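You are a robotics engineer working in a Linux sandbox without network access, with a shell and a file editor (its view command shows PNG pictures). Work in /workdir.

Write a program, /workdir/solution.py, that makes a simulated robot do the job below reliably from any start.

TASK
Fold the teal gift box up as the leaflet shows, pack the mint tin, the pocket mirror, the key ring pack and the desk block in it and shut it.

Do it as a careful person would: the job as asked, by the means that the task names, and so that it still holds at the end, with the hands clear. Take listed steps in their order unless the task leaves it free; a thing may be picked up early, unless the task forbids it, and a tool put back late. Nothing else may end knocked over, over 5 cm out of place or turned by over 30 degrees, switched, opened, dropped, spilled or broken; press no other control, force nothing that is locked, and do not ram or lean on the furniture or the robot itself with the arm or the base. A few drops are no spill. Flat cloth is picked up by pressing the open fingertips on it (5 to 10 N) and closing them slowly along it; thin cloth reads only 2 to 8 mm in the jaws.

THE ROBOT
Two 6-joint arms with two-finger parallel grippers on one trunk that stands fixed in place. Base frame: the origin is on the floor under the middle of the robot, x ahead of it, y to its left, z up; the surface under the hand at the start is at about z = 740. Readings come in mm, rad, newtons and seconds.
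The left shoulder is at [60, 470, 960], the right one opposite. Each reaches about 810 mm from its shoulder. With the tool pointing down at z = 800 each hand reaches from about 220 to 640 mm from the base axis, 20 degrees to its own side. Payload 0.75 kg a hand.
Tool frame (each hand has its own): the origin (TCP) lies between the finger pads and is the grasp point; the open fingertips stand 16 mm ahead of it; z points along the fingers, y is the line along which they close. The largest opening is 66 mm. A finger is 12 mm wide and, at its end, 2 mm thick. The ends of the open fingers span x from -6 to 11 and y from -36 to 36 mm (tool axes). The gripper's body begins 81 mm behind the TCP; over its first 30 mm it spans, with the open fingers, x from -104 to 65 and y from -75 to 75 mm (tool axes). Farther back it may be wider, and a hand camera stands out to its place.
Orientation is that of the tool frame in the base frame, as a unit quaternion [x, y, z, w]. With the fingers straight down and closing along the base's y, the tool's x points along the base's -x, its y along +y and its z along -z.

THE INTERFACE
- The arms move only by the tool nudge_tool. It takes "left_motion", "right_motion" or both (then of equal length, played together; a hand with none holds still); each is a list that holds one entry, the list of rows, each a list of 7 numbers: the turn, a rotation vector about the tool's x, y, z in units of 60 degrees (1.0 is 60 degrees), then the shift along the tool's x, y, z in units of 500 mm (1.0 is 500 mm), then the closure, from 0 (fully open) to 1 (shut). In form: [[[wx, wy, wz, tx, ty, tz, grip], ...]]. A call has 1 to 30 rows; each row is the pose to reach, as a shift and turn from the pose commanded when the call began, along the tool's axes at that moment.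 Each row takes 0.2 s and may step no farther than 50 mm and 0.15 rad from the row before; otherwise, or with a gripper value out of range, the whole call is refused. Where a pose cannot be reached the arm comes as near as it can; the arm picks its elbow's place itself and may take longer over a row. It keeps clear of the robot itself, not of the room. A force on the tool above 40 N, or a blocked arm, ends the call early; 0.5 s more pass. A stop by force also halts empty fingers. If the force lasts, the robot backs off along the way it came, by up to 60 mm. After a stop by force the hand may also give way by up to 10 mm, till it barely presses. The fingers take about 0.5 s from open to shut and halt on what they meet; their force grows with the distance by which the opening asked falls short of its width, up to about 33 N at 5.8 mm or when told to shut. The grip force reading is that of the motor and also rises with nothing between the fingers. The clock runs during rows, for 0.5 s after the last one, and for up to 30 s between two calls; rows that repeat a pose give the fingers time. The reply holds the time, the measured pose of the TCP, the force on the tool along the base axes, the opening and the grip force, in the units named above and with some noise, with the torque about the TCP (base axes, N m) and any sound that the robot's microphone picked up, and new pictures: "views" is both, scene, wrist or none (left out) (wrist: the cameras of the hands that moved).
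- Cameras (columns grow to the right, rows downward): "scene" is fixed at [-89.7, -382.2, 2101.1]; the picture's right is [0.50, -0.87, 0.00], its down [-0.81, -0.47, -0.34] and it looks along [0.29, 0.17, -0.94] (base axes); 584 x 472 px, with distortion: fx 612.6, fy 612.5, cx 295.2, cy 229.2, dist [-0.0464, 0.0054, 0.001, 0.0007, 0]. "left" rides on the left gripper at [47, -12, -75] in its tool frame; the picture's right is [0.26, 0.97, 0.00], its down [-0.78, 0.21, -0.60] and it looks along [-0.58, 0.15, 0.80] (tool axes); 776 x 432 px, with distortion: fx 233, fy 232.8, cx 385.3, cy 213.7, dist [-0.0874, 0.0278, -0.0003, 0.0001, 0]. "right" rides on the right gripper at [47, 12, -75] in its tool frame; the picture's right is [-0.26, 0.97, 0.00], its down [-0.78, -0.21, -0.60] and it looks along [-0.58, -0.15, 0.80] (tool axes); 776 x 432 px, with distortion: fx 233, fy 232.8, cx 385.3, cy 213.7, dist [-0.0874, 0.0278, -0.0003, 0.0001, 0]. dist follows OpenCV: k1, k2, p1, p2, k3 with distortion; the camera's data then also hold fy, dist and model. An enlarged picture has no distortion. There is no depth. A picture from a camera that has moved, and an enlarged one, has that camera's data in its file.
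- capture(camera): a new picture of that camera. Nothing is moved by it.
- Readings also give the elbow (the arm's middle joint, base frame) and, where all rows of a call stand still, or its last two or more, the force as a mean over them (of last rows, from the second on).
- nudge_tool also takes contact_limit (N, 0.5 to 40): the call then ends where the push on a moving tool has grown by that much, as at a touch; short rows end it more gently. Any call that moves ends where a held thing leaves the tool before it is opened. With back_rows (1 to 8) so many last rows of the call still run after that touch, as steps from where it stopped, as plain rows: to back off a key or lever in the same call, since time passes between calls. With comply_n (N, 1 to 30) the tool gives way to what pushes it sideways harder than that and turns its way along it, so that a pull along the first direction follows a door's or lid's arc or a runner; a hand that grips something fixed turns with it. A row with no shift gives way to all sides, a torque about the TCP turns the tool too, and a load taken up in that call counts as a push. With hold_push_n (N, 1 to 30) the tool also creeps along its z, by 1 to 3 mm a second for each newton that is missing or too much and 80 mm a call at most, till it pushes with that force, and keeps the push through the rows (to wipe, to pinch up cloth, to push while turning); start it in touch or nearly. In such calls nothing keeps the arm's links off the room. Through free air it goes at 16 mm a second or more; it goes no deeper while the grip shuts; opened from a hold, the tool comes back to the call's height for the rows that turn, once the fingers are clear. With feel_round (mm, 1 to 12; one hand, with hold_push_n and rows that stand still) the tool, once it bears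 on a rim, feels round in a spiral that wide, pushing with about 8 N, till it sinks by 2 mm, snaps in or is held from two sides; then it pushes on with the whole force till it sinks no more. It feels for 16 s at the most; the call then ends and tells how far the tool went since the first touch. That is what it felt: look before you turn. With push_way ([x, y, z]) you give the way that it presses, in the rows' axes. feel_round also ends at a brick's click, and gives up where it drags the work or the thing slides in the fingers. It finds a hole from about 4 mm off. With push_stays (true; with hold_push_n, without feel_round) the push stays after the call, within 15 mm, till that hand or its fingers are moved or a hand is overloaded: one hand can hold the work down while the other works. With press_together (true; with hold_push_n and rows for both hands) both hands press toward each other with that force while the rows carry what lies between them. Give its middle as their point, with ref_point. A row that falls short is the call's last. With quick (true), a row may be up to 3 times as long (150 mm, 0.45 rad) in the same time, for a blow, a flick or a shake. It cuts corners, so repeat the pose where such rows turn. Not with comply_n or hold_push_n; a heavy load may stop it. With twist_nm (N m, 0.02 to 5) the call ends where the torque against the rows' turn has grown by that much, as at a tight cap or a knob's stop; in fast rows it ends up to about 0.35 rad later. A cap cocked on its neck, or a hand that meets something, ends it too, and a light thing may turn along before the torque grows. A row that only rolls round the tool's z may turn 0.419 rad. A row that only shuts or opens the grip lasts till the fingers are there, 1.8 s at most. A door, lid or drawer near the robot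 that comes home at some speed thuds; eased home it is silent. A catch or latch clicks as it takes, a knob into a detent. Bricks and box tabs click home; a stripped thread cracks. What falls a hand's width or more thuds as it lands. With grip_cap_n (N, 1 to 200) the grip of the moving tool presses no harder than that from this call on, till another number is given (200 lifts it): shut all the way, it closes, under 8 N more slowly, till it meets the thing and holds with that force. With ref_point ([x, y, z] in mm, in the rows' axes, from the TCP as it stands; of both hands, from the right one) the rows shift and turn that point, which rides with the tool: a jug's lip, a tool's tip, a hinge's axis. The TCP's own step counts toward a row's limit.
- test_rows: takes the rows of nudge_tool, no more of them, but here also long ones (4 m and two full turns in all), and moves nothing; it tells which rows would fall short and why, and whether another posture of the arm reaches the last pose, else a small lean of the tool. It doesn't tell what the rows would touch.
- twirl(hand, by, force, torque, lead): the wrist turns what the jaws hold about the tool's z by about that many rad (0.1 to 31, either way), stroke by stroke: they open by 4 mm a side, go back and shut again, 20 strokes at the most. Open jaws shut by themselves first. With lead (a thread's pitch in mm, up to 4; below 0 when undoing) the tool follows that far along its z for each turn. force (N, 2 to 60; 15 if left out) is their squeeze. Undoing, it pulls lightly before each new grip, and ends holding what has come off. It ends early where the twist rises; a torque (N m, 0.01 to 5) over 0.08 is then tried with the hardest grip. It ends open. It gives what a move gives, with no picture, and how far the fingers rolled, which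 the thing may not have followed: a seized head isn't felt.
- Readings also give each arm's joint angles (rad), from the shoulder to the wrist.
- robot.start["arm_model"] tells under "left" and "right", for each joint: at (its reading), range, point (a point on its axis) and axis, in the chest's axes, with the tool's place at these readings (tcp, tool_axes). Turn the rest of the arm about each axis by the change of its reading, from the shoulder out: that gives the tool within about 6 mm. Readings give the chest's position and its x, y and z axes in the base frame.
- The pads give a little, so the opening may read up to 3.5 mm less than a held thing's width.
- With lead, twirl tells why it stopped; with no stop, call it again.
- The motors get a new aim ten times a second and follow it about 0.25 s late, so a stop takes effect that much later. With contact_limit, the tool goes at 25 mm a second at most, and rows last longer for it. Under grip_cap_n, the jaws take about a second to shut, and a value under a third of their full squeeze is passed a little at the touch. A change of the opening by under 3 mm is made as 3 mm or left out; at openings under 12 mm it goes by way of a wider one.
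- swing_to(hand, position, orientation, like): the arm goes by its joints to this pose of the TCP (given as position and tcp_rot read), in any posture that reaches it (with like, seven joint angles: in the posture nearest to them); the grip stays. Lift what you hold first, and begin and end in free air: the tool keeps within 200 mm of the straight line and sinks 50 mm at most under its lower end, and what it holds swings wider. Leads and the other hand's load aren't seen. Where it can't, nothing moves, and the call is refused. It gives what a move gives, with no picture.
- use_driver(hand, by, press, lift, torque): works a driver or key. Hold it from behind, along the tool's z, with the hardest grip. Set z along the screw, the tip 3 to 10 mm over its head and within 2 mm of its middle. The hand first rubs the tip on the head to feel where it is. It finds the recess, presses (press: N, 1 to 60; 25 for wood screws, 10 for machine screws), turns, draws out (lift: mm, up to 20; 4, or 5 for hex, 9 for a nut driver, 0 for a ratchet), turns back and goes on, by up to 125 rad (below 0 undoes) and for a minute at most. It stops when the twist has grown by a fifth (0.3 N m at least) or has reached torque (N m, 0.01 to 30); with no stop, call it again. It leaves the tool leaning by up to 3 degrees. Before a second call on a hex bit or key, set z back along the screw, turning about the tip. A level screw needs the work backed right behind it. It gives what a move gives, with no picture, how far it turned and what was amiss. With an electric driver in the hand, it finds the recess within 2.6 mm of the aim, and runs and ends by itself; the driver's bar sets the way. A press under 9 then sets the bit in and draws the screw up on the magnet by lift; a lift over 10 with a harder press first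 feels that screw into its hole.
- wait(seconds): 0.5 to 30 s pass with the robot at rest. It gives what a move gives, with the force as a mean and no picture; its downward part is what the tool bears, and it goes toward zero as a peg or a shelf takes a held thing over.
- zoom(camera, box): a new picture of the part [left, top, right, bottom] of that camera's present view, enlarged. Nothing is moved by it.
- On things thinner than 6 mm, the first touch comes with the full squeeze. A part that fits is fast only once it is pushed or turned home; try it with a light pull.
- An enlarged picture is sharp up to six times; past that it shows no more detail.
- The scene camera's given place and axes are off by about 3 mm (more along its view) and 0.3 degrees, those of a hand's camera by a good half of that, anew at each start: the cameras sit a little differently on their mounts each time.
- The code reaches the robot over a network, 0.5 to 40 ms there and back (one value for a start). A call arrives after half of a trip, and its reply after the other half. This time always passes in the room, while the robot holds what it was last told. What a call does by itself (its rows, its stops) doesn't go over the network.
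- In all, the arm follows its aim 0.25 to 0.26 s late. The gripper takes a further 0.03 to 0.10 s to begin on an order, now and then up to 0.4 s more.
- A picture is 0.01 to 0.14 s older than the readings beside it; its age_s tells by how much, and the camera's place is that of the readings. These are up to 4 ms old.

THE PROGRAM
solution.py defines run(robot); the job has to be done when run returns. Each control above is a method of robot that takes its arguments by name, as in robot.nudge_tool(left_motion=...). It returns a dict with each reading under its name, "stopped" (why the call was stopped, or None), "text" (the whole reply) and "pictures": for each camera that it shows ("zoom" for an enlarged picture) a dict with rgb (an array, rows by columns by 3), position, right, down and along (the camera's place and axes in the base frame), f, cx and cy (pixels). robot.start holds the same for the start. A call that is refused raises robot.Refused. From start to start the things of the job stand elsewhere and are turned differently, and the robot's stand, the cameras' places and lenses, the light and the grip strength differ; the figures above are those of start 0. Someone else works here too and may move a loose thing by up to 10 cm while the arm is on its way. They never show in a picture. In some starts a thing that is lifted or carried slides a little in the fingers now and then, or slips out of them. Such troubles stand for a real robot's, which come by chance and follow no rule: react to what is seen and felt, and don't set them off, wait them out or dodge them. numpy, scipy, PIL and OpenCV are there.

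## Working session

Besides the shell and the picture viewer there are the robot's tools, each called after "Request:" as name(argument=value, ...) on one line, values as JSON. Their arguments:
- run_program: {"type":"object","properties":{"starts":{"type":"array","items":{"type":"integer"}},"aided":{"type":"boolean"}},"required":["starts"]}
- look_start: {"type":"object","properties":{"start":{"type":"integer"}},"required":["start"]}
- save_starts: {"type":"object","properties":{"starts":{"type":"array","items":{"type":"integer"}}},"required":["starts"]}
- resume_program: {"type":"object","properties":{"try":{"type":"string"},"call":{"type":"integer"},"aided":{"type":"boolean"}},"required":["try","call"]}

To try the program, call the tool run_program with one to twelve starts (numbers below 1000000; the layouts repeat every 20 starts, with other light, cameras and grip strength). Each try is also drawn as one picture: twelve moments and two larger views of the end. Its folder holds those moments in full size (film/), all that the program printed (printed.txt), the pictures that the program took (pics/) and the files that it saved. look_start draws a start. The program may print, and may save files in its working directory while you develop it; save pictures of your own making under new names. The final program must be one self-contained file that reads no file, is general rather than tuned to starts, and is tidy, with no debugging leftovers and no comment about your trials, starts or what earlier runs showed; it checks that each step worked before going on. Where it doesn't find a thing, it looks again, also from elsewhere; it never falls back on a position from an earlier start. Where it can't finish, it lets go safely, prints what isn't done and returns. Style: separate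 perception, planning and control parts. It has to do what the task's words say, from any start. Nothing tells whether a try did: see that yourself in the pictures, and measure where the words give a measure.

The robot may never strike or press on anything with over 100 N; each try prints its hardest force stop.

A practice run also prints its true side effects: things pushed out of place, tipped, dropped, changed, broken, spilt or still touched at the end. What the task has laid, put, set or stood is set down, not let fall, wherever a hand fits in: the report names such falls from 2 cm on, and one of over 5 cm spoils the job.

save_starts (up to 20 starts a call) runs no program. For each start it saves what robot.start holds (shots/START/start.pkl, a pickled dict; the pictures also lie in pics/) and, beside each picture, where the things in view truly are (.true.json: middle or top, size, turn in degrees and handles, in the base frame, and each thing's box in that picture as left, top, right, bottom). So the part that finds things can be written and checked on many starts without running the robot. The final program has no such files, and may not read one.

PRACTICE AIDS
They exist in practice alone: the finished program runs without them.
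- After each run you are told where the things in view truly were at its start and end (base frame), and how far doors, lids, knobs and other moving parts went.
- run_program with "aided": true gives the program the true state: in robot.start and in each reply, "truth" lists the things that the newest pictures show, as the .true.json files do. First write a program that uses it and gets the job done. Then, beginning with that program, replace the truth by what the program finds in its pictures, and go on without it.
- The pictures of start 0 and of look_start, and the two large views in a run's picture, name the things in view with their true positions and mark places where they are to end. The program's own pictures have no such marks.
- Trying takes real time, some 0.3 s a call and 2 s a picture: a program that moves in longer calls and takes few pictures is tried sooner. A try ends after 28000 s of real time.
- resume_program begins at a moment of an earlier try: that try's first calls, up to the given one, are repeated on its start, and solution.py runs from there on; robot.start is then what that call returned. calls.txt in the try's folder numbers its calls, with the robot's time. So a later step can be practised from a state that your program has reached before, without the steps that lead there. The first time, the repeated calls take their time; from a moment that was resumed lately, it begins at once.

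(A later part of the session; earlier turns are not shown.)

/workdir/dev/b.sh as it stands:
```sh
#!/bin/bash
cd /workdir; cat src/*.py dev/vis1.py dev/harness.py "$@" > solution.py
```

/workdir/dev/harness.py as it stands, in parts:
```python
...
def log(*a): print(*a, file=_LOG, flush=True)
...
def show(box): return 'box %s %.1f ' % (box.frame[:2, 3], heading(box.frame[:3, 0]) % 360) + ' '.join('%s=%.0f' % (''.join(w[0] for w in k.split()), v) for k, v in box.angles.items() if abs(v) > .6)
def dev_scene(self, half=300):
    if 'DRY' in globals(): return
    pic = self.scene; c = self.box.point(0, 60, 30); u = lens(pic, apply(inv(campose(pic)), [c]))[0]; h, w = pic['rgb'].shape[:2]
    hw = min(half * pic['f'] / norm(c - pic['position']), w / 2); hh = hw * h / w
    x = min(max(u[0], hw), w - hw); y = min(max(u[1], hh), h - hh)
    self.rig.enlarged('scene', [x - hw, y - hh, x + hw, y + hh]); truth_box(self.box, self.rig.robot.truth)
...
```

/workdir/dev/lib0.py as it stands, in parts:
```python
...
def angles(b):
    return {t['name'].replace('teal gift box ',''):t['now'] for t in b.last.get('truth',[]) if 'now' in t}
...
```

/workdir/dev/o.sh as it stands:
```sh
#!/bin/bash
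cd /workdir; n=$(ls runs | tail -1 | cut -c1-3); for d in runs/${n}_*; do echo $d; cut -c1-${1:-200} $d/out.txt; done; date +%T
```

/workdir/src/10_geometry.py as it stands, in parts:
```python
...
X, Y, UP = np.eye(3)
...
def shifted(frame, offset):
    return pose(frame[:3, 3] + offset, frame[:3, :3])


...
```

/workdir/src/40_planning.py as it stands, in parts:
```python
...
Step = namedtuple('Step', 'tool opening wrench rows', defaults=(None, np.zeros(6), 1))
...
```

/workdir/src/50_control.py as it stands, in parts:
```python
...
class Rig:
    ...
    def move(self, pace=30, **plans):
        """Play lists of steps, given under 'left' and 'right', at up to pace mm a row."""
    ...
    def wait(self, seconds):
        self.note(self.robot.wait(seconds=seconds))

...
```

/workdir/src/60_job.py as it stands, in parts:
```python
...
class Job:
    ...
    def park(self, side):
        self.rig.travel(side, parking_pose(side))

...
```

```bash
cd /workdir; cat src/40_planning.py
```

```text
# ============================================================================
# Planning
#
# A plan is a list of steps. Each gives the tool's true pose, the opening to
# ask for, and the force and torque that the tool is to put on the work.
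# ============================================================================

MAX_OPENING = 66.0
FINGERTIP = 16.0
TRAVEL_HEIGHT = 130.0
SHOULDERS = {'left': np.array([60.0, 470.0, 960.0]), 'right': np.array([60.0, -470.0, 960.0])}
TABLE_FRICTION = 0.3

Step = namedtuple('Step', 'tool opening wrench rows', defaults=(None, np.zeros(6), 1))


def tool_axes(closing, toward=X, lean=0.0):
    """Fingers down and closing along one direction, then the hand leant toward another."""
    closing = unit([closing[0], closing[1], 0])
    upright = np.stack([np.cross(UP, closing), closing, -UP], 1)
    return turn(np.cross(UP, toward), lean) @ upright


def fingertip(point, rotation, opening=None, push=(0, 0, 0), aside=0.0, rows=1):
    """The step that puts a fingertip, so far aside of the tool's axis, at a point."""
    lever = rotation @ [0, aside, FINGERTIP]
    wrench = np.r_[push, np.cross(lever, push) / 1000]
    return Step(pose(point - lever, rotation), opening, wrench, rows)


def reaching_axes(side, *points):
    """The natural orientation for pressing at these points, leant as the reach needs."""
    spans = [(point - SHOULDERS[side]) * [1, 1, 0] for point in points]
    span = max(spans, key=norm)
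    lean = math.degrees(math.asin(np.clip((norm(span) - 565) / 216, 0, 0.65)))
    return tool_axes(np.cross(UP, span), -span, lean)


def parking_pose(side):
    sign = 1 if side == 'left' else -1
    return pose([300, sign * 330, TABLE + 240], tool_axes(turn(UP, -sign * 30) @ Y))


class Slide:
    """Steps that press a spot of the box and slide it from one pose to another."""
    PRESS = 9.0

    def __init__(self, side, start, goal, spot):
        self.path = [apply(blend(start, goal, share), [*spot, CARD]) for share in (0, 0.3, 0.6, 1)]
        self.rotation = reaching_axes(side, *self.path)
        self.down = -self.PRESS * UP
        self.pull = self.down + 0.4 * self.PRESS * unit(self.path[-1] - self.path[0] + 1e-6)
        self.end = self.path[-1]

    def above(self):
        return fingertip(self.path[0] + 75 * UP, self.rotation, 0)

    def touch(self):
        return [fingertip(self.path[0] + 4 * UP, self.rotation),
                fingertip(self.path[0], self.rotation, push=self.down, rows=3)]

    def draw(self):
        return [fingertip(point, self.rotation, push=self.pull) for point in self.path + [self.end]]

    def make_up(self, moved):
        """Aim past the end by as much as the hand has trailed."""
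        self.end = self.end + (self.path[-1] - self.path[0] - moved) * [1, 1, 0]

    def finish(self):
        return [fingertip(self.end, self.rotation, push=self.pull, rows=3),
                fingertip(self.end + 8 * UP, self.rotation, rows=2),
                fingertip(self.end + 75 * UP, self.rotation)]


class FlapStroke:
    """Steps that fold a flap up from the table with one hand.

    The inner fingertip pins the card just inside the crease and the outer
    finger takes the flap's edge. The hand then rolls about the inner tip.
    """
    LEVEL, INSET, PRESS = -2.5, 5.0, 33.0

    def __init__(self, box, names, along, sign):
        crease, self.outward = box.crease(names[0])
        self.origin = crease + CARD / 2 * UP + along * np.cross(UP, self.outward)
        self.sign = sign
        self.angle = sum(box.angles[name] for name in names)
        last = PANELS[names[-1]]
        edge = apply(box.panel_frames()[names[-1]], last.crease + last.width * last.outward)
        self.reach = max((edge - crease) @ self.outward, 0.0)
        self.span = self.reach + self.INSET - 1
        self.deep = last.width
        self.wide = min(self.span + 9, MAX_OPENING)

    def step(self, inset, roll, width, opening=None, height=0.0, press=0.0, rows=1):
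        rotation = tool_axes(self.sign * self.outward, -self.outward, roll)
        point = self.origin - (inset + 1) * self.outward + height * UP
        push = -press * (UP + 0.06 * self.outward)
        return fingertip(point, rotation, opening, push, -self.sign * (width / 2 + 1), rows)

    def above(self, height, rows=1):
        return self.step(self.INSET, self.LEVEL, self.wide, self.wide, height, rows=rows)

    def take_edge(self):
        return [self.step(self.INSET, self.LEVEL, self.wide, press=8, rows=2),
                self.step(self.INSET, self.LEVEL, self.wide, press=self.PRESS, rows=3),
                self.step(self.INSET, self.LEVEL, self.span, max(self.span - 14, 0), press=self.PRESS),
                self.step(self.INSET, self.LEVEL, self.span, press=self.PRESS, rows=4)]

    def lift(self, start, end, per_row):
        return [self.step(self.INSET, roll, self.span, press=self.PRESS)
                for roll in np.linspace(start, end, math.ceil((end - start) / per_row) + 1)[1:]]

    def let_down(self, roll):
        """Roll back until the crease no longer pushes, then let go."""
        held = self.angle + roll + 5
        slack = max(roll - held + springback(held), 3)
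        return [self.step(self.INSET, slack, self.span, press=12, rows=5),
                self.step(self.INSET, slack, self.span, height=4, rows=2),
                self.step(self.INSET + 3, slack, self.wide, self.wide, height=6, rows=2),
                self.step(self.INSET + 3, 0, self.wide, height=75, rows=4)]

    def pinch(self, press):
        return [self.step(self.INSET, self.LEVEL, self.wide, press=press, rows=3),
                self.step(2, 0, CARD, 0, press=press, rows=6),
                self.step(2, 0, CARD, 0, press=press, rows=3)]

    def roll_over(self, roll, press):
        return [self.step(2, part, CARD, press=press)
                for part in np.linspace(0, roll, math.ceil(roll / 3) + 1)[1:]]

    def roll_back(self, start, end, press):
        steps = [self.step(2, roll, CARD, press=press)
                 for roll in np.linspace(start, end, math.ceil((start - end) / 7) + 1)[1:]]
        return steps + [self.step(2, end, CARD, height=4, rows=2),
                        self.step(14, end, 30, 30, height=6, rows=3),
                        self.step(14, 0, 30, height=70, rows=4)]

    def astride(self, height, press=0.0, rows=1):
        return self.step(self.deep, 2, MAX_OPENING, MAX_OPENING, height, press, rows)

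    def leaning(self, angle, press, rows):
        """With the inner tip far inside the crease, the outer finger holds the flap at an angle."""
        roll = float(np.clip(angle - 84, 2, 44))
        radius = self.deep if angle - roll < 90 else (self.deep * sin(roll) + 1) / sin(angle - roll)
        width = min(self.deep * cos(roll) + radius * cos(angle - roll) + 0.5, MAX_OPENING)
        return self.step(self.deep, roll, width, width, press=press, rows=rows)

    def fold_over(self, angle):
        return ([self.astride(5), self.astride(0, self.PRESS, rows=4)]
                + [self.leaning(part, self.PRESS, 2 if part < 125 else 4)
                   for part in np.linspace(self.angle, angle, 11)])

    def come_back(self, angle):
        steps = [self.leaning(part, np.interp(part, [95, angle], [14, 28]), 2)
                 for part in np.linspace(angle, 85, 8)]
        return ([step._replace(opening=min(step.opening + 8, MAX_OPENING)) for step in steps]
                + [self.astride(0, 10, rows=2), self.astride(5, rows=2), self.astride(75)])


class Carry:
    """Steps that take a standing wall by its faces and slide the box to a pose."""

    def __init__(self, box, name, goal, sign):
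        crease, outward = box.crease(name)
        rotation = tool_axes(sign * outward, outward, 90 - box.angles[name])
        self.grasp = fingertip(crease - 20 * rotation[:, 2], rotation).tool
        self.path = [blend(box.frame, goal, share) @ inv(box.frame) @ self.grasp
                     for share in (0.25, 0.5, 0.75, 1)]

    @staticmethod
    def over(tool):
        return shifted(tool, -55 * tool[:3, 2])

    def take(self):
        return [Step(self.grasp), Step(self.grasp, 0, rows=3), Step(self.grasp, rows=2)]

    def draw(self):
        return [Step(tool) for tool in self.path] + [Step(self.path[-1], rows=2)]

    def leave(self):
        return [Step(self.path[-1], 34, rows=3), Step(self.over(self.path[-1]))]


class EarStroke:
    """Steps that swing an ear inward with one hand.

    The inner fingertip pins the box where the ear is to end, and the outer
    finger closes toward it along an arc about the ear's crease. The hand leans
    more and more away from the side wall on the way.
    """
    PRESS = 24.0

    def __init__(self, box, name, sign):
        self.hinge, self.along = box.crease(name)
        self.inward = -box.crease(PANELS[name].parent)[1]
        self.sign = sign
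        self.start = box.angles[name] - 27
        self.end, self.lean = (104, 0) if box.angles[name] < 35 else (139, 18)
        self.radius = min(31.5 / sin((self.end + 4 - self.start) / 2), 42)
        self.pin = self.on_arc(self.end + 4, self.radius + 3)

    def on_arc(self, angle, radius):
        point = self.hinge + radius * (cos(angle) * self.along + sin(angle) * self.inward)
        return np.array([point[0], point[1], TABLE + CARD])

    def step(self, angle, height=0.0, press=0.0, rows=1):
        share = (angle - self.start) / (self.end - self.start)
        outer = self.on_arc(angle, self.radius + 6 * share - 3)
        outward, width = unit(outer - self.pin), min(norm(outer - self.pin), MAX_OPENING)
        away = unit(((outer + self.pin) / 2 - self.hinge) * [1, 1, 0])
        lean = self.lean * min(1.3 * share, 1)
        rotation = turn(np.cross(UP, away), lean) @ tool_axes(self.sign * outward, -outward, 3)
        return fingertip(self.pin + (height + 6 * sin(lean)) * UP, rotation, width, -press * UP,
                         -self.sign * (width / 2 + 1), rows)

    def sweep(self, start, end, press):
        count = math.ceil(abs(end - start) / 10)
        return [self.step(angle, 0, press) for angle in np.linspace(start, end, count + 1)[1:]]

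    def swing_in(self):
        return ([self.step(self.start, 5), self.step(self.start, 0, self.PRESS, rows=3)]
                + self.sweep(self.start, self.end - 7, self.PRESS))

    def swing_back(self):
        free = max(springback(self.end) - 20, self.start)
        return (self.sweep(self.end - 7, free, self.PRESS)
                + [self.step(free, 5, rows=2), self.step(free, 70)])


class Press:
    """Steps that press down on a point with the closed fingers."""

    def __init__(self, point, rotation, force):
        self.point, self.rotation, self.force = point, rotation, force

    def above(self, height=85, rows=1):
        return fingertip(self.point + height * UP, self.rotation, 0, rows=rows)

    def press(self, brace=np.zeros(3), rows=1):
        return fingertip(self.point, self.rotation, push=brace - self.force * UP, rows=rows)

    def take(self):
        return [self.above(4), self.press(rows=5)]

    def leave(self):
        return [self.above(4, rows=4), self.above()]


def hold_base(box):
    back = box.direction(Y)
    return Press(box.point(30, 45, CARD + 2.5), tool_axes(np.cross(back, UP), back, 25), 30)


def press_ridge(box):
    rotation = tool_axes(box.direction([1, 0.3, 0]), box.direction(Y), 28)
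    return Press(box.point(-84, -96, 53), rotation, 38)


class FrontWall:
    """Steps that raise the front wall and roll the inner wall over the ears.

    The outer finger holds the front wall and the inner fingertip guides the
    inner wall. Their places are given as (out from the crease, up from the table).
    """
    LEAN, GRIP = 38.0, 42.0

    def __init__(self, box, sign, along=0.0):
        crease, self.outward = box.crease('front wall')
        self.origin, self.sign = crease - CARD / 2 * UP + along * box.direction(X), sign
        self.rest = box.angles['front wall']

    def step(self, outer, lean, width, push=(0, 0), opening=None, rows=1):
        rotation = tool_axes(self.sign * self.outward, self.outward, lean)
        point = self.origin + outer[0] * self.outward + outer[1] * UP
        return fingertip(point, rotation, width if opening is None else opening,
                         push[0] * self.outward + push[1] * UP, self.sign * width / 2, rows)

    def under(self, angle, rows=1):
        """The outer fingertip under the wall at this angle, with the push that it takes."""
        force = 0.22 * max(angle - max(self.rest, springback(angle)), 0)
        return self.step((self.GRIP * cos(angle) + 1.5, self.GRIP * sin(angle) + 1), self.LEAN,
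                         MAX_OPENING, (-force * sin(angle), force * cos(angle)), rows=rows)

    def entry(self, distance):
        """The outer fingertip just outside the wall, drawn back along the tool."""
        start = (66, 1) if self.rest < 20 else (52 * cos(self.rest - 15), 52 * sin(self.rest - 15))
        return self.step((start[0] + distance * sin(self.LEAN), start[1] + distance * cos(self.LEAN)),
                         self.LEAN, MAX_OPENING)

    def scoop(self):
        if self.rest >= 20:
            return [self.under(self.rest, rows=3)]
        return [self.step((68, 1), self.LEAN, MAX_OPENING, (0, -4), rows=2),
                self.step((50, 1), self.LEAN, MAX_OPENING, (-3, -2), rows=4),
                self.step((45, 6), self.LEAN, MAX_OPENING, (-3, 2), rows=3)]

    def raise_wall(self):
        angles = (20, 35, 50, 65, 77, 86)
        return [self.under(angle, rows=4) for angle in angles if angle > self.rest]

    def lower_wall(self):
        self.rest = springback(86)
        return [self.under(angle, rows=2) for angle in (75, 60, 45)] + [self.entry(0), self.entry(70)]

    def roll_over(self):
        steps = [self.step((2.5, 46), 42, width, (-8, 0), rows=3) for width in (MAX_OPENING, 54)]
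        for angle in (155, 170, 185, 200, 215, 230, 245, 258):
            top = np.interp(angle, [155, 258], [10, 50])
            inner = np.array([-6.4 * sin(top) + 38 * cos(angle), 52 + 6.4 * cos(top) + 38 * sin(angle)])
            span = np.array([2.0, min(44, inner[1] + 6)]) - inner
            force = np.interp(angle, [155, 258], [0, 6])
            push = (-8 - force * sin(angle), force * cos(angle))
            steps.append(self.step(inner + span, max(-heading(span), 0), norm(span), push, rows=4))
        return steps

    def squeeze(self, height, press=0.0):
        return [self.step((1.5, height), 0, 9.4, (0, -press), 0, rows=4)] * 2

    def leave(self):
        return [self.step((14, 20), 0, 34, rows=3), self.step((14, 100), 0, 34)]

    def stop(self, distance):
        """The closed fingers stand before the finished wall, so that the box cannot slide."""
        return self.step((3 + distance * sin(self.LEAN), 22 + distance * cos(self.LEAN)), self.LEAN, 0)


class Lid:
    """Steps that lift the lid by its flap, then push it over and down from behind."""
    LEAN, OVERLAP = 30.0, 32.0

    def __init__(self, box, sign):
        self.box, self.sign = box, sign
        self.back = box.direction(Y)
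        self.start = box.angles['back wall'], box.angles['lid']

    def frame(self, wall, lid):
        return self.box.panel_frames(**{'back wall': wall, 'lid': lid})['lid']

    def schedule(self, total):
        """How the back wall and the lid share a fold; the wall has to lead."""
        first = sum(self.start)
        wall = np.interp(total, [first, max(first + 10, 100), 150], [self.start[0], 61, 89])
        return wall, total - wall

    def lift(self, grasp, totals):
        held = inv(self.frame(*self.start)) @ grasp
        return [Step(self.frame(0.56 * total, 0.44 * total) @ held, rows=2) for total in totals]

    def behind(self, total, off=0.0, press=0.0, rows=1):
        """The fingertip behind the lid: first hooked under its edge, later on its face."""
        frame, panel = self.frame(*self.schedule(total)), PANELS['lid']
        edge = apply(frame, panel.crease + panel.width * Y - CARD / 2 * UP)
        slope = max(total, 111 - self.LEAN)
        point = edge - self.OVERLAP * (cos(slope) * self.back + sin(slope) * UP)
        point += off * (sin(slope) * self.back - cos(slope) * UP)
        point -= np.interp(total, [115, 150], [0, 8]) * self.back
        rotation = tool_axes(self.sign * self.back, self.back, self.LEAN)
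        return fingertip(point, rotation, 0, -press * UP, rows=rows)

    def sweep(self, start, end):
        count = math.ceil(abs(end - start) / 6)
        return [self.behind(total) for total in np.linspace(start, end, count + 1)[1:]]
```

```bash
cd /workdir; cat src/50_control.py src/60_job.py
```

```text
# ============================================================================
# Control
# ============================================================================

class Stopped(Exception):
    """A motion could not be planned or ended before its last row."""


class Chain:
    """Kinematics of one arm, from the model that the robot reports."""
    JOINTS = [0, 1, 3, 4, 5, 6]

    def __init__(self, model, chest):
        def column(key):
            return np.array(model[key], float)[self.JOINTS]

        self.rest, self.limits = column('at'), column('range')
        self.points = column('point') + chest
        self.axes = np.array([unit(axis) for axis in column('axis')])
        tool = Rotation.from_matrix(np.array(model['tool_axes']).T).as_matrix()
        self.tool = pose(np.array(model['tcp']) + chest, tool)

    def links(self, joints):
        """The tool's pose, and a point on each joint's axis with that axis."""
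        frame, points, axes = np.eye(4), [], []
        for point, axis, angle in zip(self.points, self.axes, joints - self.rest):
            points.append(frame[:3, :3] @ point + frame[:3, 3])
            axes.append(frame[:3, :3] @ axis)
            frame = frame @ about(point, from_rotvec(axis * angle))
        return frame @ self.tool, np.array(points), np.array(axes)

    def forward(self, joints):
        return self.links(joints)[0]

    def jacobian(self, joints):
        tool, points, axes = self.links(joints)
        return tool, np.vstack([np.cross(axes, tool[:3, 3] - points).T, axes.T])

    def weight_torques(self, joints):
        tool, points, axes = self.links(joints)
        masses = ((0.8, (points[1] + points[2]) / 2, 2),
                  (0.7, (points[2] + points[4]) / 2, 3),
                  (0.9, 0.55 * points[4] + 0.45 * tool[:3, 3] - 8 * tool[:3, 0], 6))
        torques = np.zeros(6)
        for mass, centre, carriers in masses:
            moments = np.cross(centre - points, -9.81e-3 * mass * UP)
            torques[:carriers] += (axes * moments).sum(1)[:carriers]
        return torques

    def inverse(self, goal, joints):
        """The joint angles near the given ones that reach a pose, or None."""
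        scale = np.array([1, 1, 1, 200, 200, 200.0])
        for _ in range(60):
            tool, jacobian = self.jacobian(joints)
            swing = to_rotvec(goal[:3, :3] @ tool[:3, :3].T)
            error = np.r_[goal[:3, 3] - tool[:3, 3], swing] * scale
            if norm(error) < 0.05:
                return joints
            jacobian *= scale[:, None]
            change = np.linalg.solve(jacobian.T @ jacobian + 100 * np.eye(6), jacobian.T @ error)
            joints = np.clip(joints + change * min(1, 0.4 / np.abs(change).max()), *self.limits.T)
        return None

    def posture(self, goal):
        """The elbow-up joint angles that reach a pose, or None."""
        azimuth = math.radians(heading(goal[:3, 3] - self.points[0]))
        yaw = math.radians(heading(np.cross(goal[:3, 1], UP)))
        roll = np.clip((azimuth - yaw + math.pi) % math.tau - math.pi, -2.9, 2.9)
        return self.inverse(goal, np.array([azimuth, 0.4, 1.3, 0, 1.5, roll]))


class Hand:
    """One arm: turns wanted poses and pushes into poses to command.

    The joints are soft and have friction, so each command leads its aim by the
    friction lag, the sag under the arm's weight and the give under the push.
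    """
    LAG = np.radians([0.28, 0.75, 0.45, 0.22, 0.22, 0.4])
    SAG = np.radians([0, 0.19, 0.11, 0, 0, 0])
    GIVE = np.radians([0.55, 0.2, 0.25, 0.57, 0.57, 1.0])

    def __init__(self, side, start):
        self.side = side
        self.chain = Chain(start['arm_model'][side], np.array(start['chest position']))
        self.offsets = np.zeros(6)
        self.mount = np.eye(4)
        self.read(start)
        self.opening = self.width
        self.forget_command()

    def read(self, reply):
        rotation = Rotation.from_quat(reply[self.side + '_tcp_rot']).as_matrix()
        self.reading = pose(reply[self.side + '_position'], rotation)
        coarse = np.array(reply[self.side + '_joint angles'])[Chain.JOINTS]
        fine = self.chain.inverse(self.reading, coarse)
        self.joints = coarse if fine is None else fine
        self.width = reply[self.side + '_grip_width']
        self.force = np.array(reply[self.side + '_force'])
        self.squeeze = reply[self.side + '_gripper_force']

    def forget_command(self):
        """After a stop the robot's command is the pose that it reads."""
        self.command, self.aim = self.reading, self.joints
        self.lead, self.give, self.relief, self.bias, self.wrench = np.zeros((5, 6))

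    @property
    def tool(self):
        return self.chain.forward(self.joints + self.offsets)

    @property
    def aimed_tool(self):
        return self.chain.forward(self.aim + self.offsets)

    def posture(self, goal):
        joints = self.chain.posture(goal)
        if joints is None:
            raise Stopped(f'the {self.side} hand cannot reach {goal[:3, 3].round()}')
        return joints - self.offsets

    def aim_at(self, joints, wrench):
        """Under a firm press the lead is kept from adding to the motors' downward force."""
        levers = self.chain.jacobian(joints)[1].T * [1e-3, 1e-3, 1e-3, 1, 1, 1]
        compliance = self.GIVE[:, None] * levers
        give = compliance @ wrench
        travel = joints + give - self.aim - self.give
        self.lead = np.clip(self.lead + travel / math.radians(0.15), -1, 1)
        rise = np.linalg.lstsq(compliance, self.lead * self.LAG, rcond=1e-4)[0][2]
        self.relief = -compliance[:, 2] * rise * np.interp(-wrench[2], [14, 22], [0, 1])
        self.aim, self.give, self.wrench = joints, give, wrench
        return self.row()

    def row(self):
        sag = self.SAG * self.chain.weight_torques(self.aim)
        joints = self.aim + self.give + self.relief + self.lead * self.LAG - sag + self.bias
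        return self.chain.forward(joints), self.opening

    def rows_needed(self, step, pace):
        distance, angle = gap(self.aimed_tool, step.tool)
        push = norm(step.wrench[:3] - self.wrench[:3])
        return max(step.rows, math.ceil(max(distance / pace, angle * 300 / pace, push / 8) - 1e-3))

    def rows_to(self, step, count):
        start, wrench, opening = self.aimed_tool, self.wrench, self.opening
        rows = []
        for share in np.arange(1, count + 1) / count:
            joints = self.chain.inverse(blend(start, step.tool, share), self.aim + self.offsets)
            if joints is None:
                raise Stopped(f'the {self.side} hand cannot reach {step.tool[:3, 3].round()}')
            if step.opening is not None:
                self.opening = opening + (step.opening - opening) * share
            rows.append(self.aim_at(joints - self.offsets, wrench + (step.wrench - wrench) * share))
        return rows

    def rows_by_joints(self, goal):
        start, end = self.aim, self.posture(goal)
        distance, angle = gap(self.aimed_tool, goal)
        count = math.ceil(max(distance / 38, angle / 0.12, np.abs(end - start).max() / 0.13, 1))
        return [self.aim_at(start + (end - start) * share, np.zeros(6))
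                for share in np.arange(1, count + 1) / count]

    def trim_row(self):
        """A row that takes out what the joints still miss of their aim."""
        error = self.aim - self.joints
        off = np.abs(error) > np.radians([0.1, 0.1, 0.12, 0.25, 0.25, 0.4])
        engaged = np.abs(self.lead) > 0.99
        short = engaged & (np.sign(error) == np.sign(self.lead))
        self.bias = self.bias + off * error * np.where(short, 0.8, 0.5 * engaged)
        self.lead = np.where(off & ~short, np.sign(error), self.lead)
        return self.row()


class Rig:
    """Both arms and the cameras behind the robot's interface."""

    def __init__(self, robot):
        self.robot = robot
        self.hands = {side: Hand(side, robot.start) for side in ('left', 'right')}

    def note(self, reply):
        for hand in self.hands.values():
            if hand.side + '_position' in reply:
                hand.read(reply)
        return reply

    def move(self, pace=30, **plans):
        """Play lists of steps, given under 'left' and 'right', at up to pace mm a row."""
        options = {key: plans.pop(key) for key in list(plans) if key not in self.hands}
        before = {side: dict(vars(self.hands[side])) for side in plans}
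        rows = {side: [] for side in plans}
        try:
            for steps in zip(*plans.values()):
                moves = [(self.hands[side], step) for side, step in zip(plans, steps)]
                count = max(hand.rows_needed(step, pace) for hand, step in moves)
                for hand, step in moves:
                    rows[hand.side] += hand.rows_to(step, count)
        except Stopped:
            for side, state in before.items():
                vars(self.hands[side]).update(state)
            raise
        self.send(rows, **options)

    def send(self, rows, loaded=False, **options):
        """Play rows. Unless loaded, go on where the robot stops because the grip has eased."""
        while any(rows.values()):
            rows = self.split_long_rows(rows)
            motions = {}
            for side, track in rows.items():
                hand = self.hands[side]
                motions[side + '_motion'] = [[self.encode(inv(hand.command) @ tool, opening)
                                              for tool, opening in track[:30]]]
                hand.command = track[:30][-1][0]
            reply = self.note(self.robot.nudge_tool(**motions, **options))
            eased = re.search(r'row (\d+).*left the tool', reply['stopped'] or '')
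            if eased and not loaded:
                for side in rows:
                    self.hands[side].command = self.hands[side].reading
                played = int(eased[1])
                rows = {side: track[played:] or track[-1:] for side, track in rows.items()}
            elif reply['stopped'] or 'out of reach' in reply['text']:
                for side in rows:
                    self.hands[side].forget_command()
                raise Stopped(reply['stopped'] or 'out of reach')
            else:
                rows = {side: track[30:] for side, track in rows.items()}

    def split_long_rows(self, rows):
        last = {side: self.hands[side].command for side in rows}
        result = {side: [] for side in rows}
        for together in zip(*rows.values()):
            gaps = [gap(last[side], tool) for side, (tool, _) in zip(rows, together)]
            count = max(1, math.ceil(max(max(d / 49, a / 0.148) for d, a in gaps)))
            for side, (tool, opening) in zip(rows, together):
                result[side] += [(blend(last[side], tool, (i + 1) / count), opening)
                                 for i in range(count)]
                last[side] = tool
        return result

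    @staticmethod
    def encode(change, opening):
        row = np.r_[to_rotvec(change[:3, :3]) / (math.pi / 3), change[:3, 3] / 500,
                    np.clip(1 - opening / MAX_OPENING, 0, 1)]
        return [float(value) for value in row]

    def travel(self, side, goal, opening=None, height=TRAVEL_HEIGHT):
        """Go to a pose through free air, by way of the given height over the table."""
        hand = self.hands[side]
        rows, start = [], hand.aimed_tool
        hand.posture(goal)
        far = norm((goal - start)[:2, 3]) > 40 or gap(start, goal)[1] > 0.35
        if far and start[2, 3] < TABLE + height - 5:
            step = Step(shifted(start, UP * (TABLE + height - start[2, 3])))
            rows += hand.rows_to(step, hand.rows_needed(step, 35))
        if opening is not None:
            hand.opening = opening
        if far and goal[2, 3] < TABLE + height - 5:
            rows += hand.rows_by_joints(shifted(goal, UP * (TABLE + height - goal[2, 3])))
        rows += hand.rows_by_joints(goal)
        self.send({side: rows + rows[-1:] * 2})
        if gap(hand.tool, goal)[0] > 8:
            self.anchor(side)

    def anchor(self, side):
        """Make the robot's command equal the one that is kept here (in free air)."""
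        hand = self.hands[side]
        hand.bias = np.zeros(6)
        hand.command = hand.row()[0]
        self.note(self.robot.swing_to(
            hand=side, position=hand.command[:3, 3].tolist(),
            orientation=Rotation.from_matrix(hand.command[:3, :3]).as_quat().tolist(),
            like=np.insert(hand.aim, 2, 0).tolist()))

    def trim(self, side):
        self.send({side: [self.hands[side].trim_row()]})

    def wait(self, seconds):
        self.note(self.robot.wait(seconds=seconds))

    def picture(self, camera):
        return self.note(self.robot.capture(camera=camera))['pictures'][camera]

    def enlarged(self, camera, window):
        reply = self.robot.zoom(camera=camera, box=[int(round(edge)) for edge in window])
        return self.note(reply)['pictures']['zoom']


# ============================================================================
# The job
# ============================================================================

class GiveUp(Exception):
    """A step could not be done."""


class Job:
    def __init__(self, robot):
        self.rig = Rig(robot)
        self.hands = self.rig.hands
        self.box = None

    def choose(self, side, options, steps_of):
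        """Of several ways to do a thing, the reachable one that turns the wrist least."""
        hand, best = self.hands[side], None
        for option in options:
            steps = steps_of(option)
            joints, cost = hand.chain.posture(steps[0].tool), 0.0
            for step in steps:
                if joints is not None:
                    joints = hand.chain.inverse(step.tool, joints)
                if joints is not None:
                    cost = max(cost, abs(joints[5]) + 0.3 * abs(joints[5] - hand.aim[5]))
            if joints is not None and (best is None or cost < best[0]):
                best = cost, option
        if best is None:
            raise Stopped(f'the {side} hand cannot reach its work')
        return best[1]

    def withdraw(self, side):
        """Let go after a stop and rise clear of the work."""
        hand = self.hands[side]
        start = hand.aimed_tool
        wider = min(hand.width + 12, MAX_OPENING)
        for steps in ([Step(shifted(start, 5 * UP), wider, rows=2)],
                      [Step(shifted(start, 70 * UP - 20 * start[:3, 2]))]):
            try:
                self.rig.move(**{side: steps})
            except Stopped:
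                pass
        self.rig.anchor(side)

    def park(self, side):
        self.rig.travel(side, parking_pose(side))

    def drag(self, goal, spots):
        """Press spots of the box with one or both hands and slide it to a pose."""
        plans = {side: Slide(side, self.box.frame, goal, spot) for side, spot in spots.items()}
        for side, plan in plans.items():
            self.rig.travel(side, plan.above().tool, 0)
        self.rig.move(**{side: plan.touch() for side, plan in plans.items()})
        before = {side: self.hands[side].tool for side in plans}
        self.rig.move(pace=18, **{side: plan.draw() for side, plan in plans.items()})
        for side, plan in plans.items():
            plan.make_up((self.hands[side].tool - before[side])[:3, 3])
        self.rig.move(pace=18, **{side: plan.finish() for side, plan in plans.items()})
        self.box.frame = goal

    def slide(self, x, y):
        """Shift the box by pressing on its base."""
        goal = pose([x, y, TABLE], self.box.frame[:3, :3])
        if gap(self.box.frame, goal)[0] > 12:
            self.drag(goal, {'right': (-20, -20)})

    def carry(self, x, y, yaw, wall='left side', side='right'):
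        """Shift and turn the box by one of its standing walls."""
        goal = table_pose(x, y, yaw)
        sign = self.choose(side, (1, -1), lambda sign: Carry(self.box, wall, goal, sign).draw())
        plan = Carry(self.box, wall, goal, sign)
        self.rig.travel(side, plan.over(plan.grasp), 34, height=90)
        self.rig.move(**{side: plan.take()}, grip_cap_n=20)
        self.rig.move(pace=16, **{side: plan.draw()})
        self.rig.move(**{side: plan.leave()})
        self.box.frame = goal

    def pry(self, stroke, names):
        """A flap that lies flat gives the fingertip little hold, so it is only started."""
        hand = self.hands['right']
        self.rig.move(right=stroke.take_edge() + stroke.lift(stroke.LEVEL, 3, 2), grip_cap_n=10)
        W = [hand.width]
        if stroke.angle < 3.5 * len(names):
            stages = (3, 10, 1.5, 17, 3), (10, 17, 1, 18, 3), (17, 47, 1.2, 19, 6)
        else:
            stages = (3, 20, 3, 17, 0), (20, 47, 2, 20, 6)
        for start, end, per_row, squeeze, pause in stages:
            self.rig.move(right=stroke.lift(start, end, per_row), pace=45, grip_cap_n=squeeze)
            W.append(hand.width)
            if stroke.angle < 10 and hand.squeeze < 3:
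                break
            if pause:
                self.rig.wait(pause)
        log('  pry', names[0], 'from', stroke.angle, 'span', round(stroke.span, 1), 'w', W, hand.width, 'S', hand.squeeze, 'F', hand.force)
        self.dev_angle(names)
        self.rig.move(right=stroke.let_down(end), pace=45)

    def overfold(self, stroke, names, roll):
        hand = self.hands['right']
        self.rig.move(right=stroke.pinch(26), grip_cap_n=200)
        w0 = hand.width
        self.rig.move(right=stroke.roll_over(roll, 7), pace=45)
        w1 = hand.width
        self.rig.wait(8)
        log('  pinch', names[0], 'from', stroke.angle, 'w', w0, w1, hand.width, 'F', hand.force, hand.tool[:3, 3] - hand.aimed_tool[:3, 3])
        self.dev_angle(names)
        self.rig.move(right=stroke.roll_back(roll, springback(90 + roll) - 88 - 6 * (len(names) - 1), 7), pace=45)

    def fold_over(self, stroke, names, angle):
        hand = self.hands['right']
        steps = stroke.fold_over(angle)
        self.rig.move(right=steps, pace=45, grip_cap_n=200)
        w0 = hand.width
        self.rig.wait(8)
        log('  over', names[0], 'from', stroke.angle, 'to', angle, 'w', steps[-1].opening, w0, hand.width, hand.squeeze, 'F', hand.force, hand.tool[:3, 3] - hand.aimed_tool[:3, 3])
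        self.dev_angle(names)
        self.rig.move(right=stroke.come_back(angle), pace=45)

    def fold_flap(self, names, goal, along=0.0, roll=48):
        """Fold a flap up stroke by stroke until it stays at the goal angle."""
        deepest = overfold(goal + 7)
        for _ in range(9):
            sign = self.choose('right', (1, -1), lambda sign: [
                FlapStroke(self.box, names, along, sign).step(2, part, CARD) for part in (0, 25, roll)])
            self.rig.travel('right', FlapStroke(self.box, names, along, sign).above(75).tool, MAX_OPENING, height=90)
            self.look('right')
            stroke = FlapStroke(self.box, names, along, sign)
            if stroke.angle >= goal:
                return
            try:
                if stroke.angle < 68:
                    self.rig.move(right=[stroke.above(60), stroke.above(6), stroke.above(6)])
                    self.rig.trim('right')
                    if stroke.angle < 22:
                        self.pry(stroke, names)
                    else:
                        self.overfold(stroke, names, roll)
                else:
                    self.rig.move(right=[stroke.astride(70), stroke.astride(56, rows=2)])
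                    self.rig.trim('right')
                    self.fold_over(stroke, names, deepest)
                    deepest += 6
            except Stopped as reason:
                log('  stopped', reason)
                self.withdraw('right')
        raise GiveUp(f'the {names[0]} does not come up')

    def fold_ear(self, name):
        hand = self.hands['right']
        for _ in range(4):
            sign = self.choose('right', (1, -1), lambda sign: EarStroke(self.box, name, sign).swing_in())
            stroke = EarStroke(self.box, name, sign)
            self.rig.travel('right', stroke.step(stroke.start, 75).tool, MAX_OPENING, height=90)
            self.look('right')
            if self.box.angles[name] > 72:
                return
            stroke = EarStroke(self.box, name, sign)
            try:
                self.rig.move(right=[stroke.step(stroke.start, 65)] * 2)
                self.rig.move(right=stroke.swing_in(), grip_cap_n=15)
                self.rig.wait(4)
                log('  ear', name, stroke.end, 'w', hand.width, 'S', hand.squeeze, 'F', hand.force)
                self.dev_angle([name, PANELS[name].parent])
                self.rig.move(right=stroke.swing_back())
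                self.box.angles[name] = springback(stroke.end)
            except Stopped as reason:
                log('  stopped', reason)
                self.withdraw('right')

    def raise_front(self, roll_over):
        left = self.hands['left']
        sign = self.choose('left', (1, -1), lambda sign: FrontWall(self.box, sign).raise_wall())
        hold = Hold(self.box, (0, 45), self.box.direction(Y))
        self.rig.travel('right', hold.above().tool, 0, height=90)
        self.rig.move(right=hold.take())
        self.rig.travel('left', FrontWall(self.box, sign).entry(90).tool, MAX_OPENING)
        self.look('left')
        plan = FrontWall(self.box, sign)
        self.rig.move(left=[plan.entry(70), plan.entry(8), plan.entry(8)], grip_cap_n=200)
        self.rig.trim('left')
        N = ['front wall', 'wall top', 'inner wall', 'left side', 'right side', 'left front ear', 'right front ear']

        def play(steps, trims=0):
            self.rig.move(left=steps, right=[hold.press(-0.5 * step.wrench[:3] * [1, 1, 0]) for step in steps])
            e0 = left.tool[:3, 3] - left.aimed_tool[:3, 3]
            for _ in range(trims):
                if gap(left.tool, left.aimed_tool)[0] > 2.5:
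                    self.rig.trim('left')
            log('   L', e0, left.tool[:3, 3] - left.aimed_tool[:3, 3], left.force, 'w', left.width, left.squeeze)
            self.dev_angle(N, 'left')

        bias = left.bias
        play(plan.scoop())
        for step in plan.raise_wall():
            play([step], 1)
        if roll_over:
            for step in plan.roll_over():
                play([step], 2)
            play(plan.squeeze())
            left.bias = bias
            play(plan.leave())
        else:
            self.rig.wait(6)
            left.bias = bias
            play(plan.lower_wall())
        self.rig.move(right=hold.leave())
        self.park('left')
```

```bash
cd /workdir; cat > dev/s3.py <<'EOF'
def st_clear(j):
    r = j.hands['right']; l = j.hands['left']
    j.rig.move(right=[Step(shifted(r.aimed_tool, 100 * UP))])
    j.rig.move(left=[Step(shifted(l.aimed_tool, np.array([0, 15, 90.])))])
    j.park('left'); j.park('right')
    for i in range(5):
        j.dev_scene(); log(j.rig.robot.t, show(j.box), j.box.angles['back wall'], j.box.angles['lid'], j.box.angles['lid flap'])
        j.rig.wait(30)
STAGES = [('shut', None), ('clear', st_clear)]
EOF
dev/b.sh dev/s3.py; python3 dev/dry.py runs/056_start10/ck_shut.pkl | tail -3
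```

```text
end wall 0

dry ok
```

Request:
resume_program(try="056_start10", call=618, aided=true)

```text
start 10: the program ran to its end; ended at 1382 s after 15 calls; force stops 2, the hardest at 52 N; side effects: none; picture: runs/057_start10/film.png
truly, at the start (base frame, mm): teal gift box middle [406.0, -191.0, 741.0], turned 162.0 degrees; mint tin middle [429.0, 176.0, 752.0], turned -10.0 degrees; teal gift box inside top [405.0, -192.0, 743.0], turned 162.0 degrees; pocket mirror middle [531.0, 258.0, 752.0], turned 7.0 degrees; key ring pack middle [451.0, 276.0, 752.0], turned -16.0 degrees; desk block middle [507.0, 157.0, 752.0], turned -17.0 degrees; teal gift box right side middle [290.0, -153.0, 741.0], turned to 0.0 degrees (shut 90.0, open 0.0); teal gift box right front ear middle [329.0, -32.0, 741.0], turned to -0.0 degrees (shut 90.0, open 0.0); teal gift box front wall middle [445.0, -70.0, 741.0], turned to -0.0 degrees (shut 90.0, open 0.0); teal gift box wall top middle [454.0, -43.0, 741.0], turned to -0.0 degrees (shut 90.0, open 0.0); order tray middle [480.0, 217.0, 744.0], turned -13.0 degrees; teal gift box inner wall middle [462.0, -17.0, 741.0], turned to 0.0 degrees (shut 90.0, open 0.0); teal gift box right back ear middle [251.0, -273.0, 741.0], turned to 0.0 degrees (shut 90.0, open 0.0); teal gift box back wall middle [366.0, -311.0, 741.0], turned to -0.0 degrees (shut 90.0, open 0.0); white printed t-shirt middle [536.0, 465.0, 764.0], its own corners (two of the hem, then the upper outer ends) [[529.0, 495.0, 741.0], [517.0, 473.0, 741.0], [560.0, 416.0, 741.0], [456.0, 481.0, 747.0]], the middle of its top edge [597.0, 466.0, 750.0], 23% lying open; teal gift box left side middle [521.0, -228.0, 741.0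], turned to 0.0 degrees (shut 90.0, open 0.0)
truly, at the end (base frame, mm): teal gift box middle [363.0, -143.0, 741.0], turned -180.0 degrees; mint tin middle [429.0, 176.0, 752.0], turned -10.0 degrees; teal gift box inside top [363.0, -144.0, 743.0], turned -180.0 degrees; pocket mirror middle [531.0, 258.0, 752.0], turned 7.0 degrees; key ring pack middle [451.0, 276.0, 752.0], turned -16.0 degrees; desk block middle [507.0, 157.0, 752.0], turned -17.0 degrees; teal gift box right back ear middle [295.0, -238.0, 767.0], turned to 97.7 degrees (shut 90.0, open 0.0); teal gift box back wall middle [364.0, -245.0, 767.0], turned to 88.6 degrees (shut 90.0, open 0.0); teal gift box lid middle [363.0, -149.0, 788.0], turned to 93.4 degrees (shut 90.0, open 0.0); teal gift box right lid wing middle [271.0, -147.0, 768.0], turned to 90.2 degrees (shut 90.0, open 0.0); teal gift box right side middle [267.0, -143.0, 767.0], turned to 89.8 degrees (shut 90.0, open 0.0); teal gift box left lid wing middle [454.0, -146.0, 768.0], turned to 93.8 degrees (shut 90.0, open 0.0); order tray middle [480.0, 217.0, 744.0], turned -13.0 degrees; teal gift box left side middle [460.0, -142.0, 767.0], turned to 89.6 degrees (shut 90.0, open 0.0); white printed t-shirt middle [536.0, 465.0, 764.0], its own corners (two of the hem, then the upper outer ends) [[529.0, 495.0, 741.0], [517.0, 473.0, 741.0], [560.0, 416.0, 741.0], [456.0, 481.0, 747.0]], the middle of its top edge [597.0, 466.0, 750.0], 23% lying open; teal gift box wall top middle [363.0, -44.0, 792.0], turned to 83.9 degrees (shut 90.0, open 0.0)
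truly, parts that move: teal gift box right side turns from 90 (shut) to 0 (open) degrees: 0 at the start, 0 to 89.8 on the way, 89.8 at the end; teal gift box right front ear turns from 90 (shut) to 0 (open) degrees: -0 at the start, -0 to -0 on the way, -0 at the end; teal gift box front wall turns from 90 (shut) to 0 (open) degrees: -0 at the start, -0 to 89.5 on the way, 89.5 at the end; teal gift box wall top turns from 90 (shut) to 0 (open) degrees: -0 at the start, -0 to 84.1 on the way, 83.9 at the end; teal gift box inner wall turns from 90 (shut) to 0 (open) degrees: 0 at the start, 0 to 95.2 on the way, 95.2 at the end; teal gift box right back ear turns from 90 (shut) to 0 (open) degrees: 0 at the start, 0 to 172 on the way, 97.7 at the end; teal gift box back wall turns from 90 (shut) to 0 (open) degrees: -0 at the start, -0.3 to 88.6 on the way, 88.6 at the end; teal gift box left side turns from 90 (shut) to 0 (open) degrees: 0 at the start, 0 to 89.6 on the way, 89.6 at the end
```

```bash
cd /workdir; dev/o.sh 260 | sed 's/fw=[0-9]* wt=[0-9]* iw=[0-9]*//; s/rfe=90 lfe=90//'; ls runs/057_start10/pics
```

```text
runs/057_start10
resumed /workdir/runs/056_start10/ck_shut.pkl
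1229.1 box [ 363.2 -143. ] 180.5  bw=89 l=93 lf=87 rs=90 ls=90  rbe=98 lbe=93 rlw=90 llw=94 88.6 93.4 86.6
1259.8 box [ 363.2 -143. ] 180.5  bw=89 l=93 lf=87 rs=90 ls=90  rbe=98 lbe=93 rlw=90 llw=94 88.6 93.4 86.6
1290.4 box [ 363.2 -143. ] 180.5  bw=89 l=93 lf=87 rs=90 ls=90  rbe=98 lbe=93 rlw=90 llw=94 88.6 93.4 86.6
1320.9 box [ 363.2 -143. ] 180.5  bw=89 l=93 lf=87 rs=90 ls=90  rbe=98 lbe=93 rlw=90 llw=94 88.6 93.4 86.6
1351.5 box [ 363.2 -143. ] 180.5  bw=89 l=93 lf=87 rs=90 ls=90  rbe=98 lbe=93 rlw=90 llw=94 88.6 93.4 86.6
box [ 363.2 -143. ] 180.5  bw=89 l=93 lf=87 rs=90 ls=90  rbe=98 lbe=93 rlw=90 llw=94
CKPT clear call 633 t 1382.1 wall 232
end wall 232
15:58:28
678_zoom.json
678_zoom.png
683_zoom.json
683_zoom.png
686_zoom.json
686_zoom.png
688_zoom.json
688_zoom.png
690_zoom.json
690_zoom.png
693_zoom.json
693_zoom.png
695_zoom.json
695_zoom.png
```

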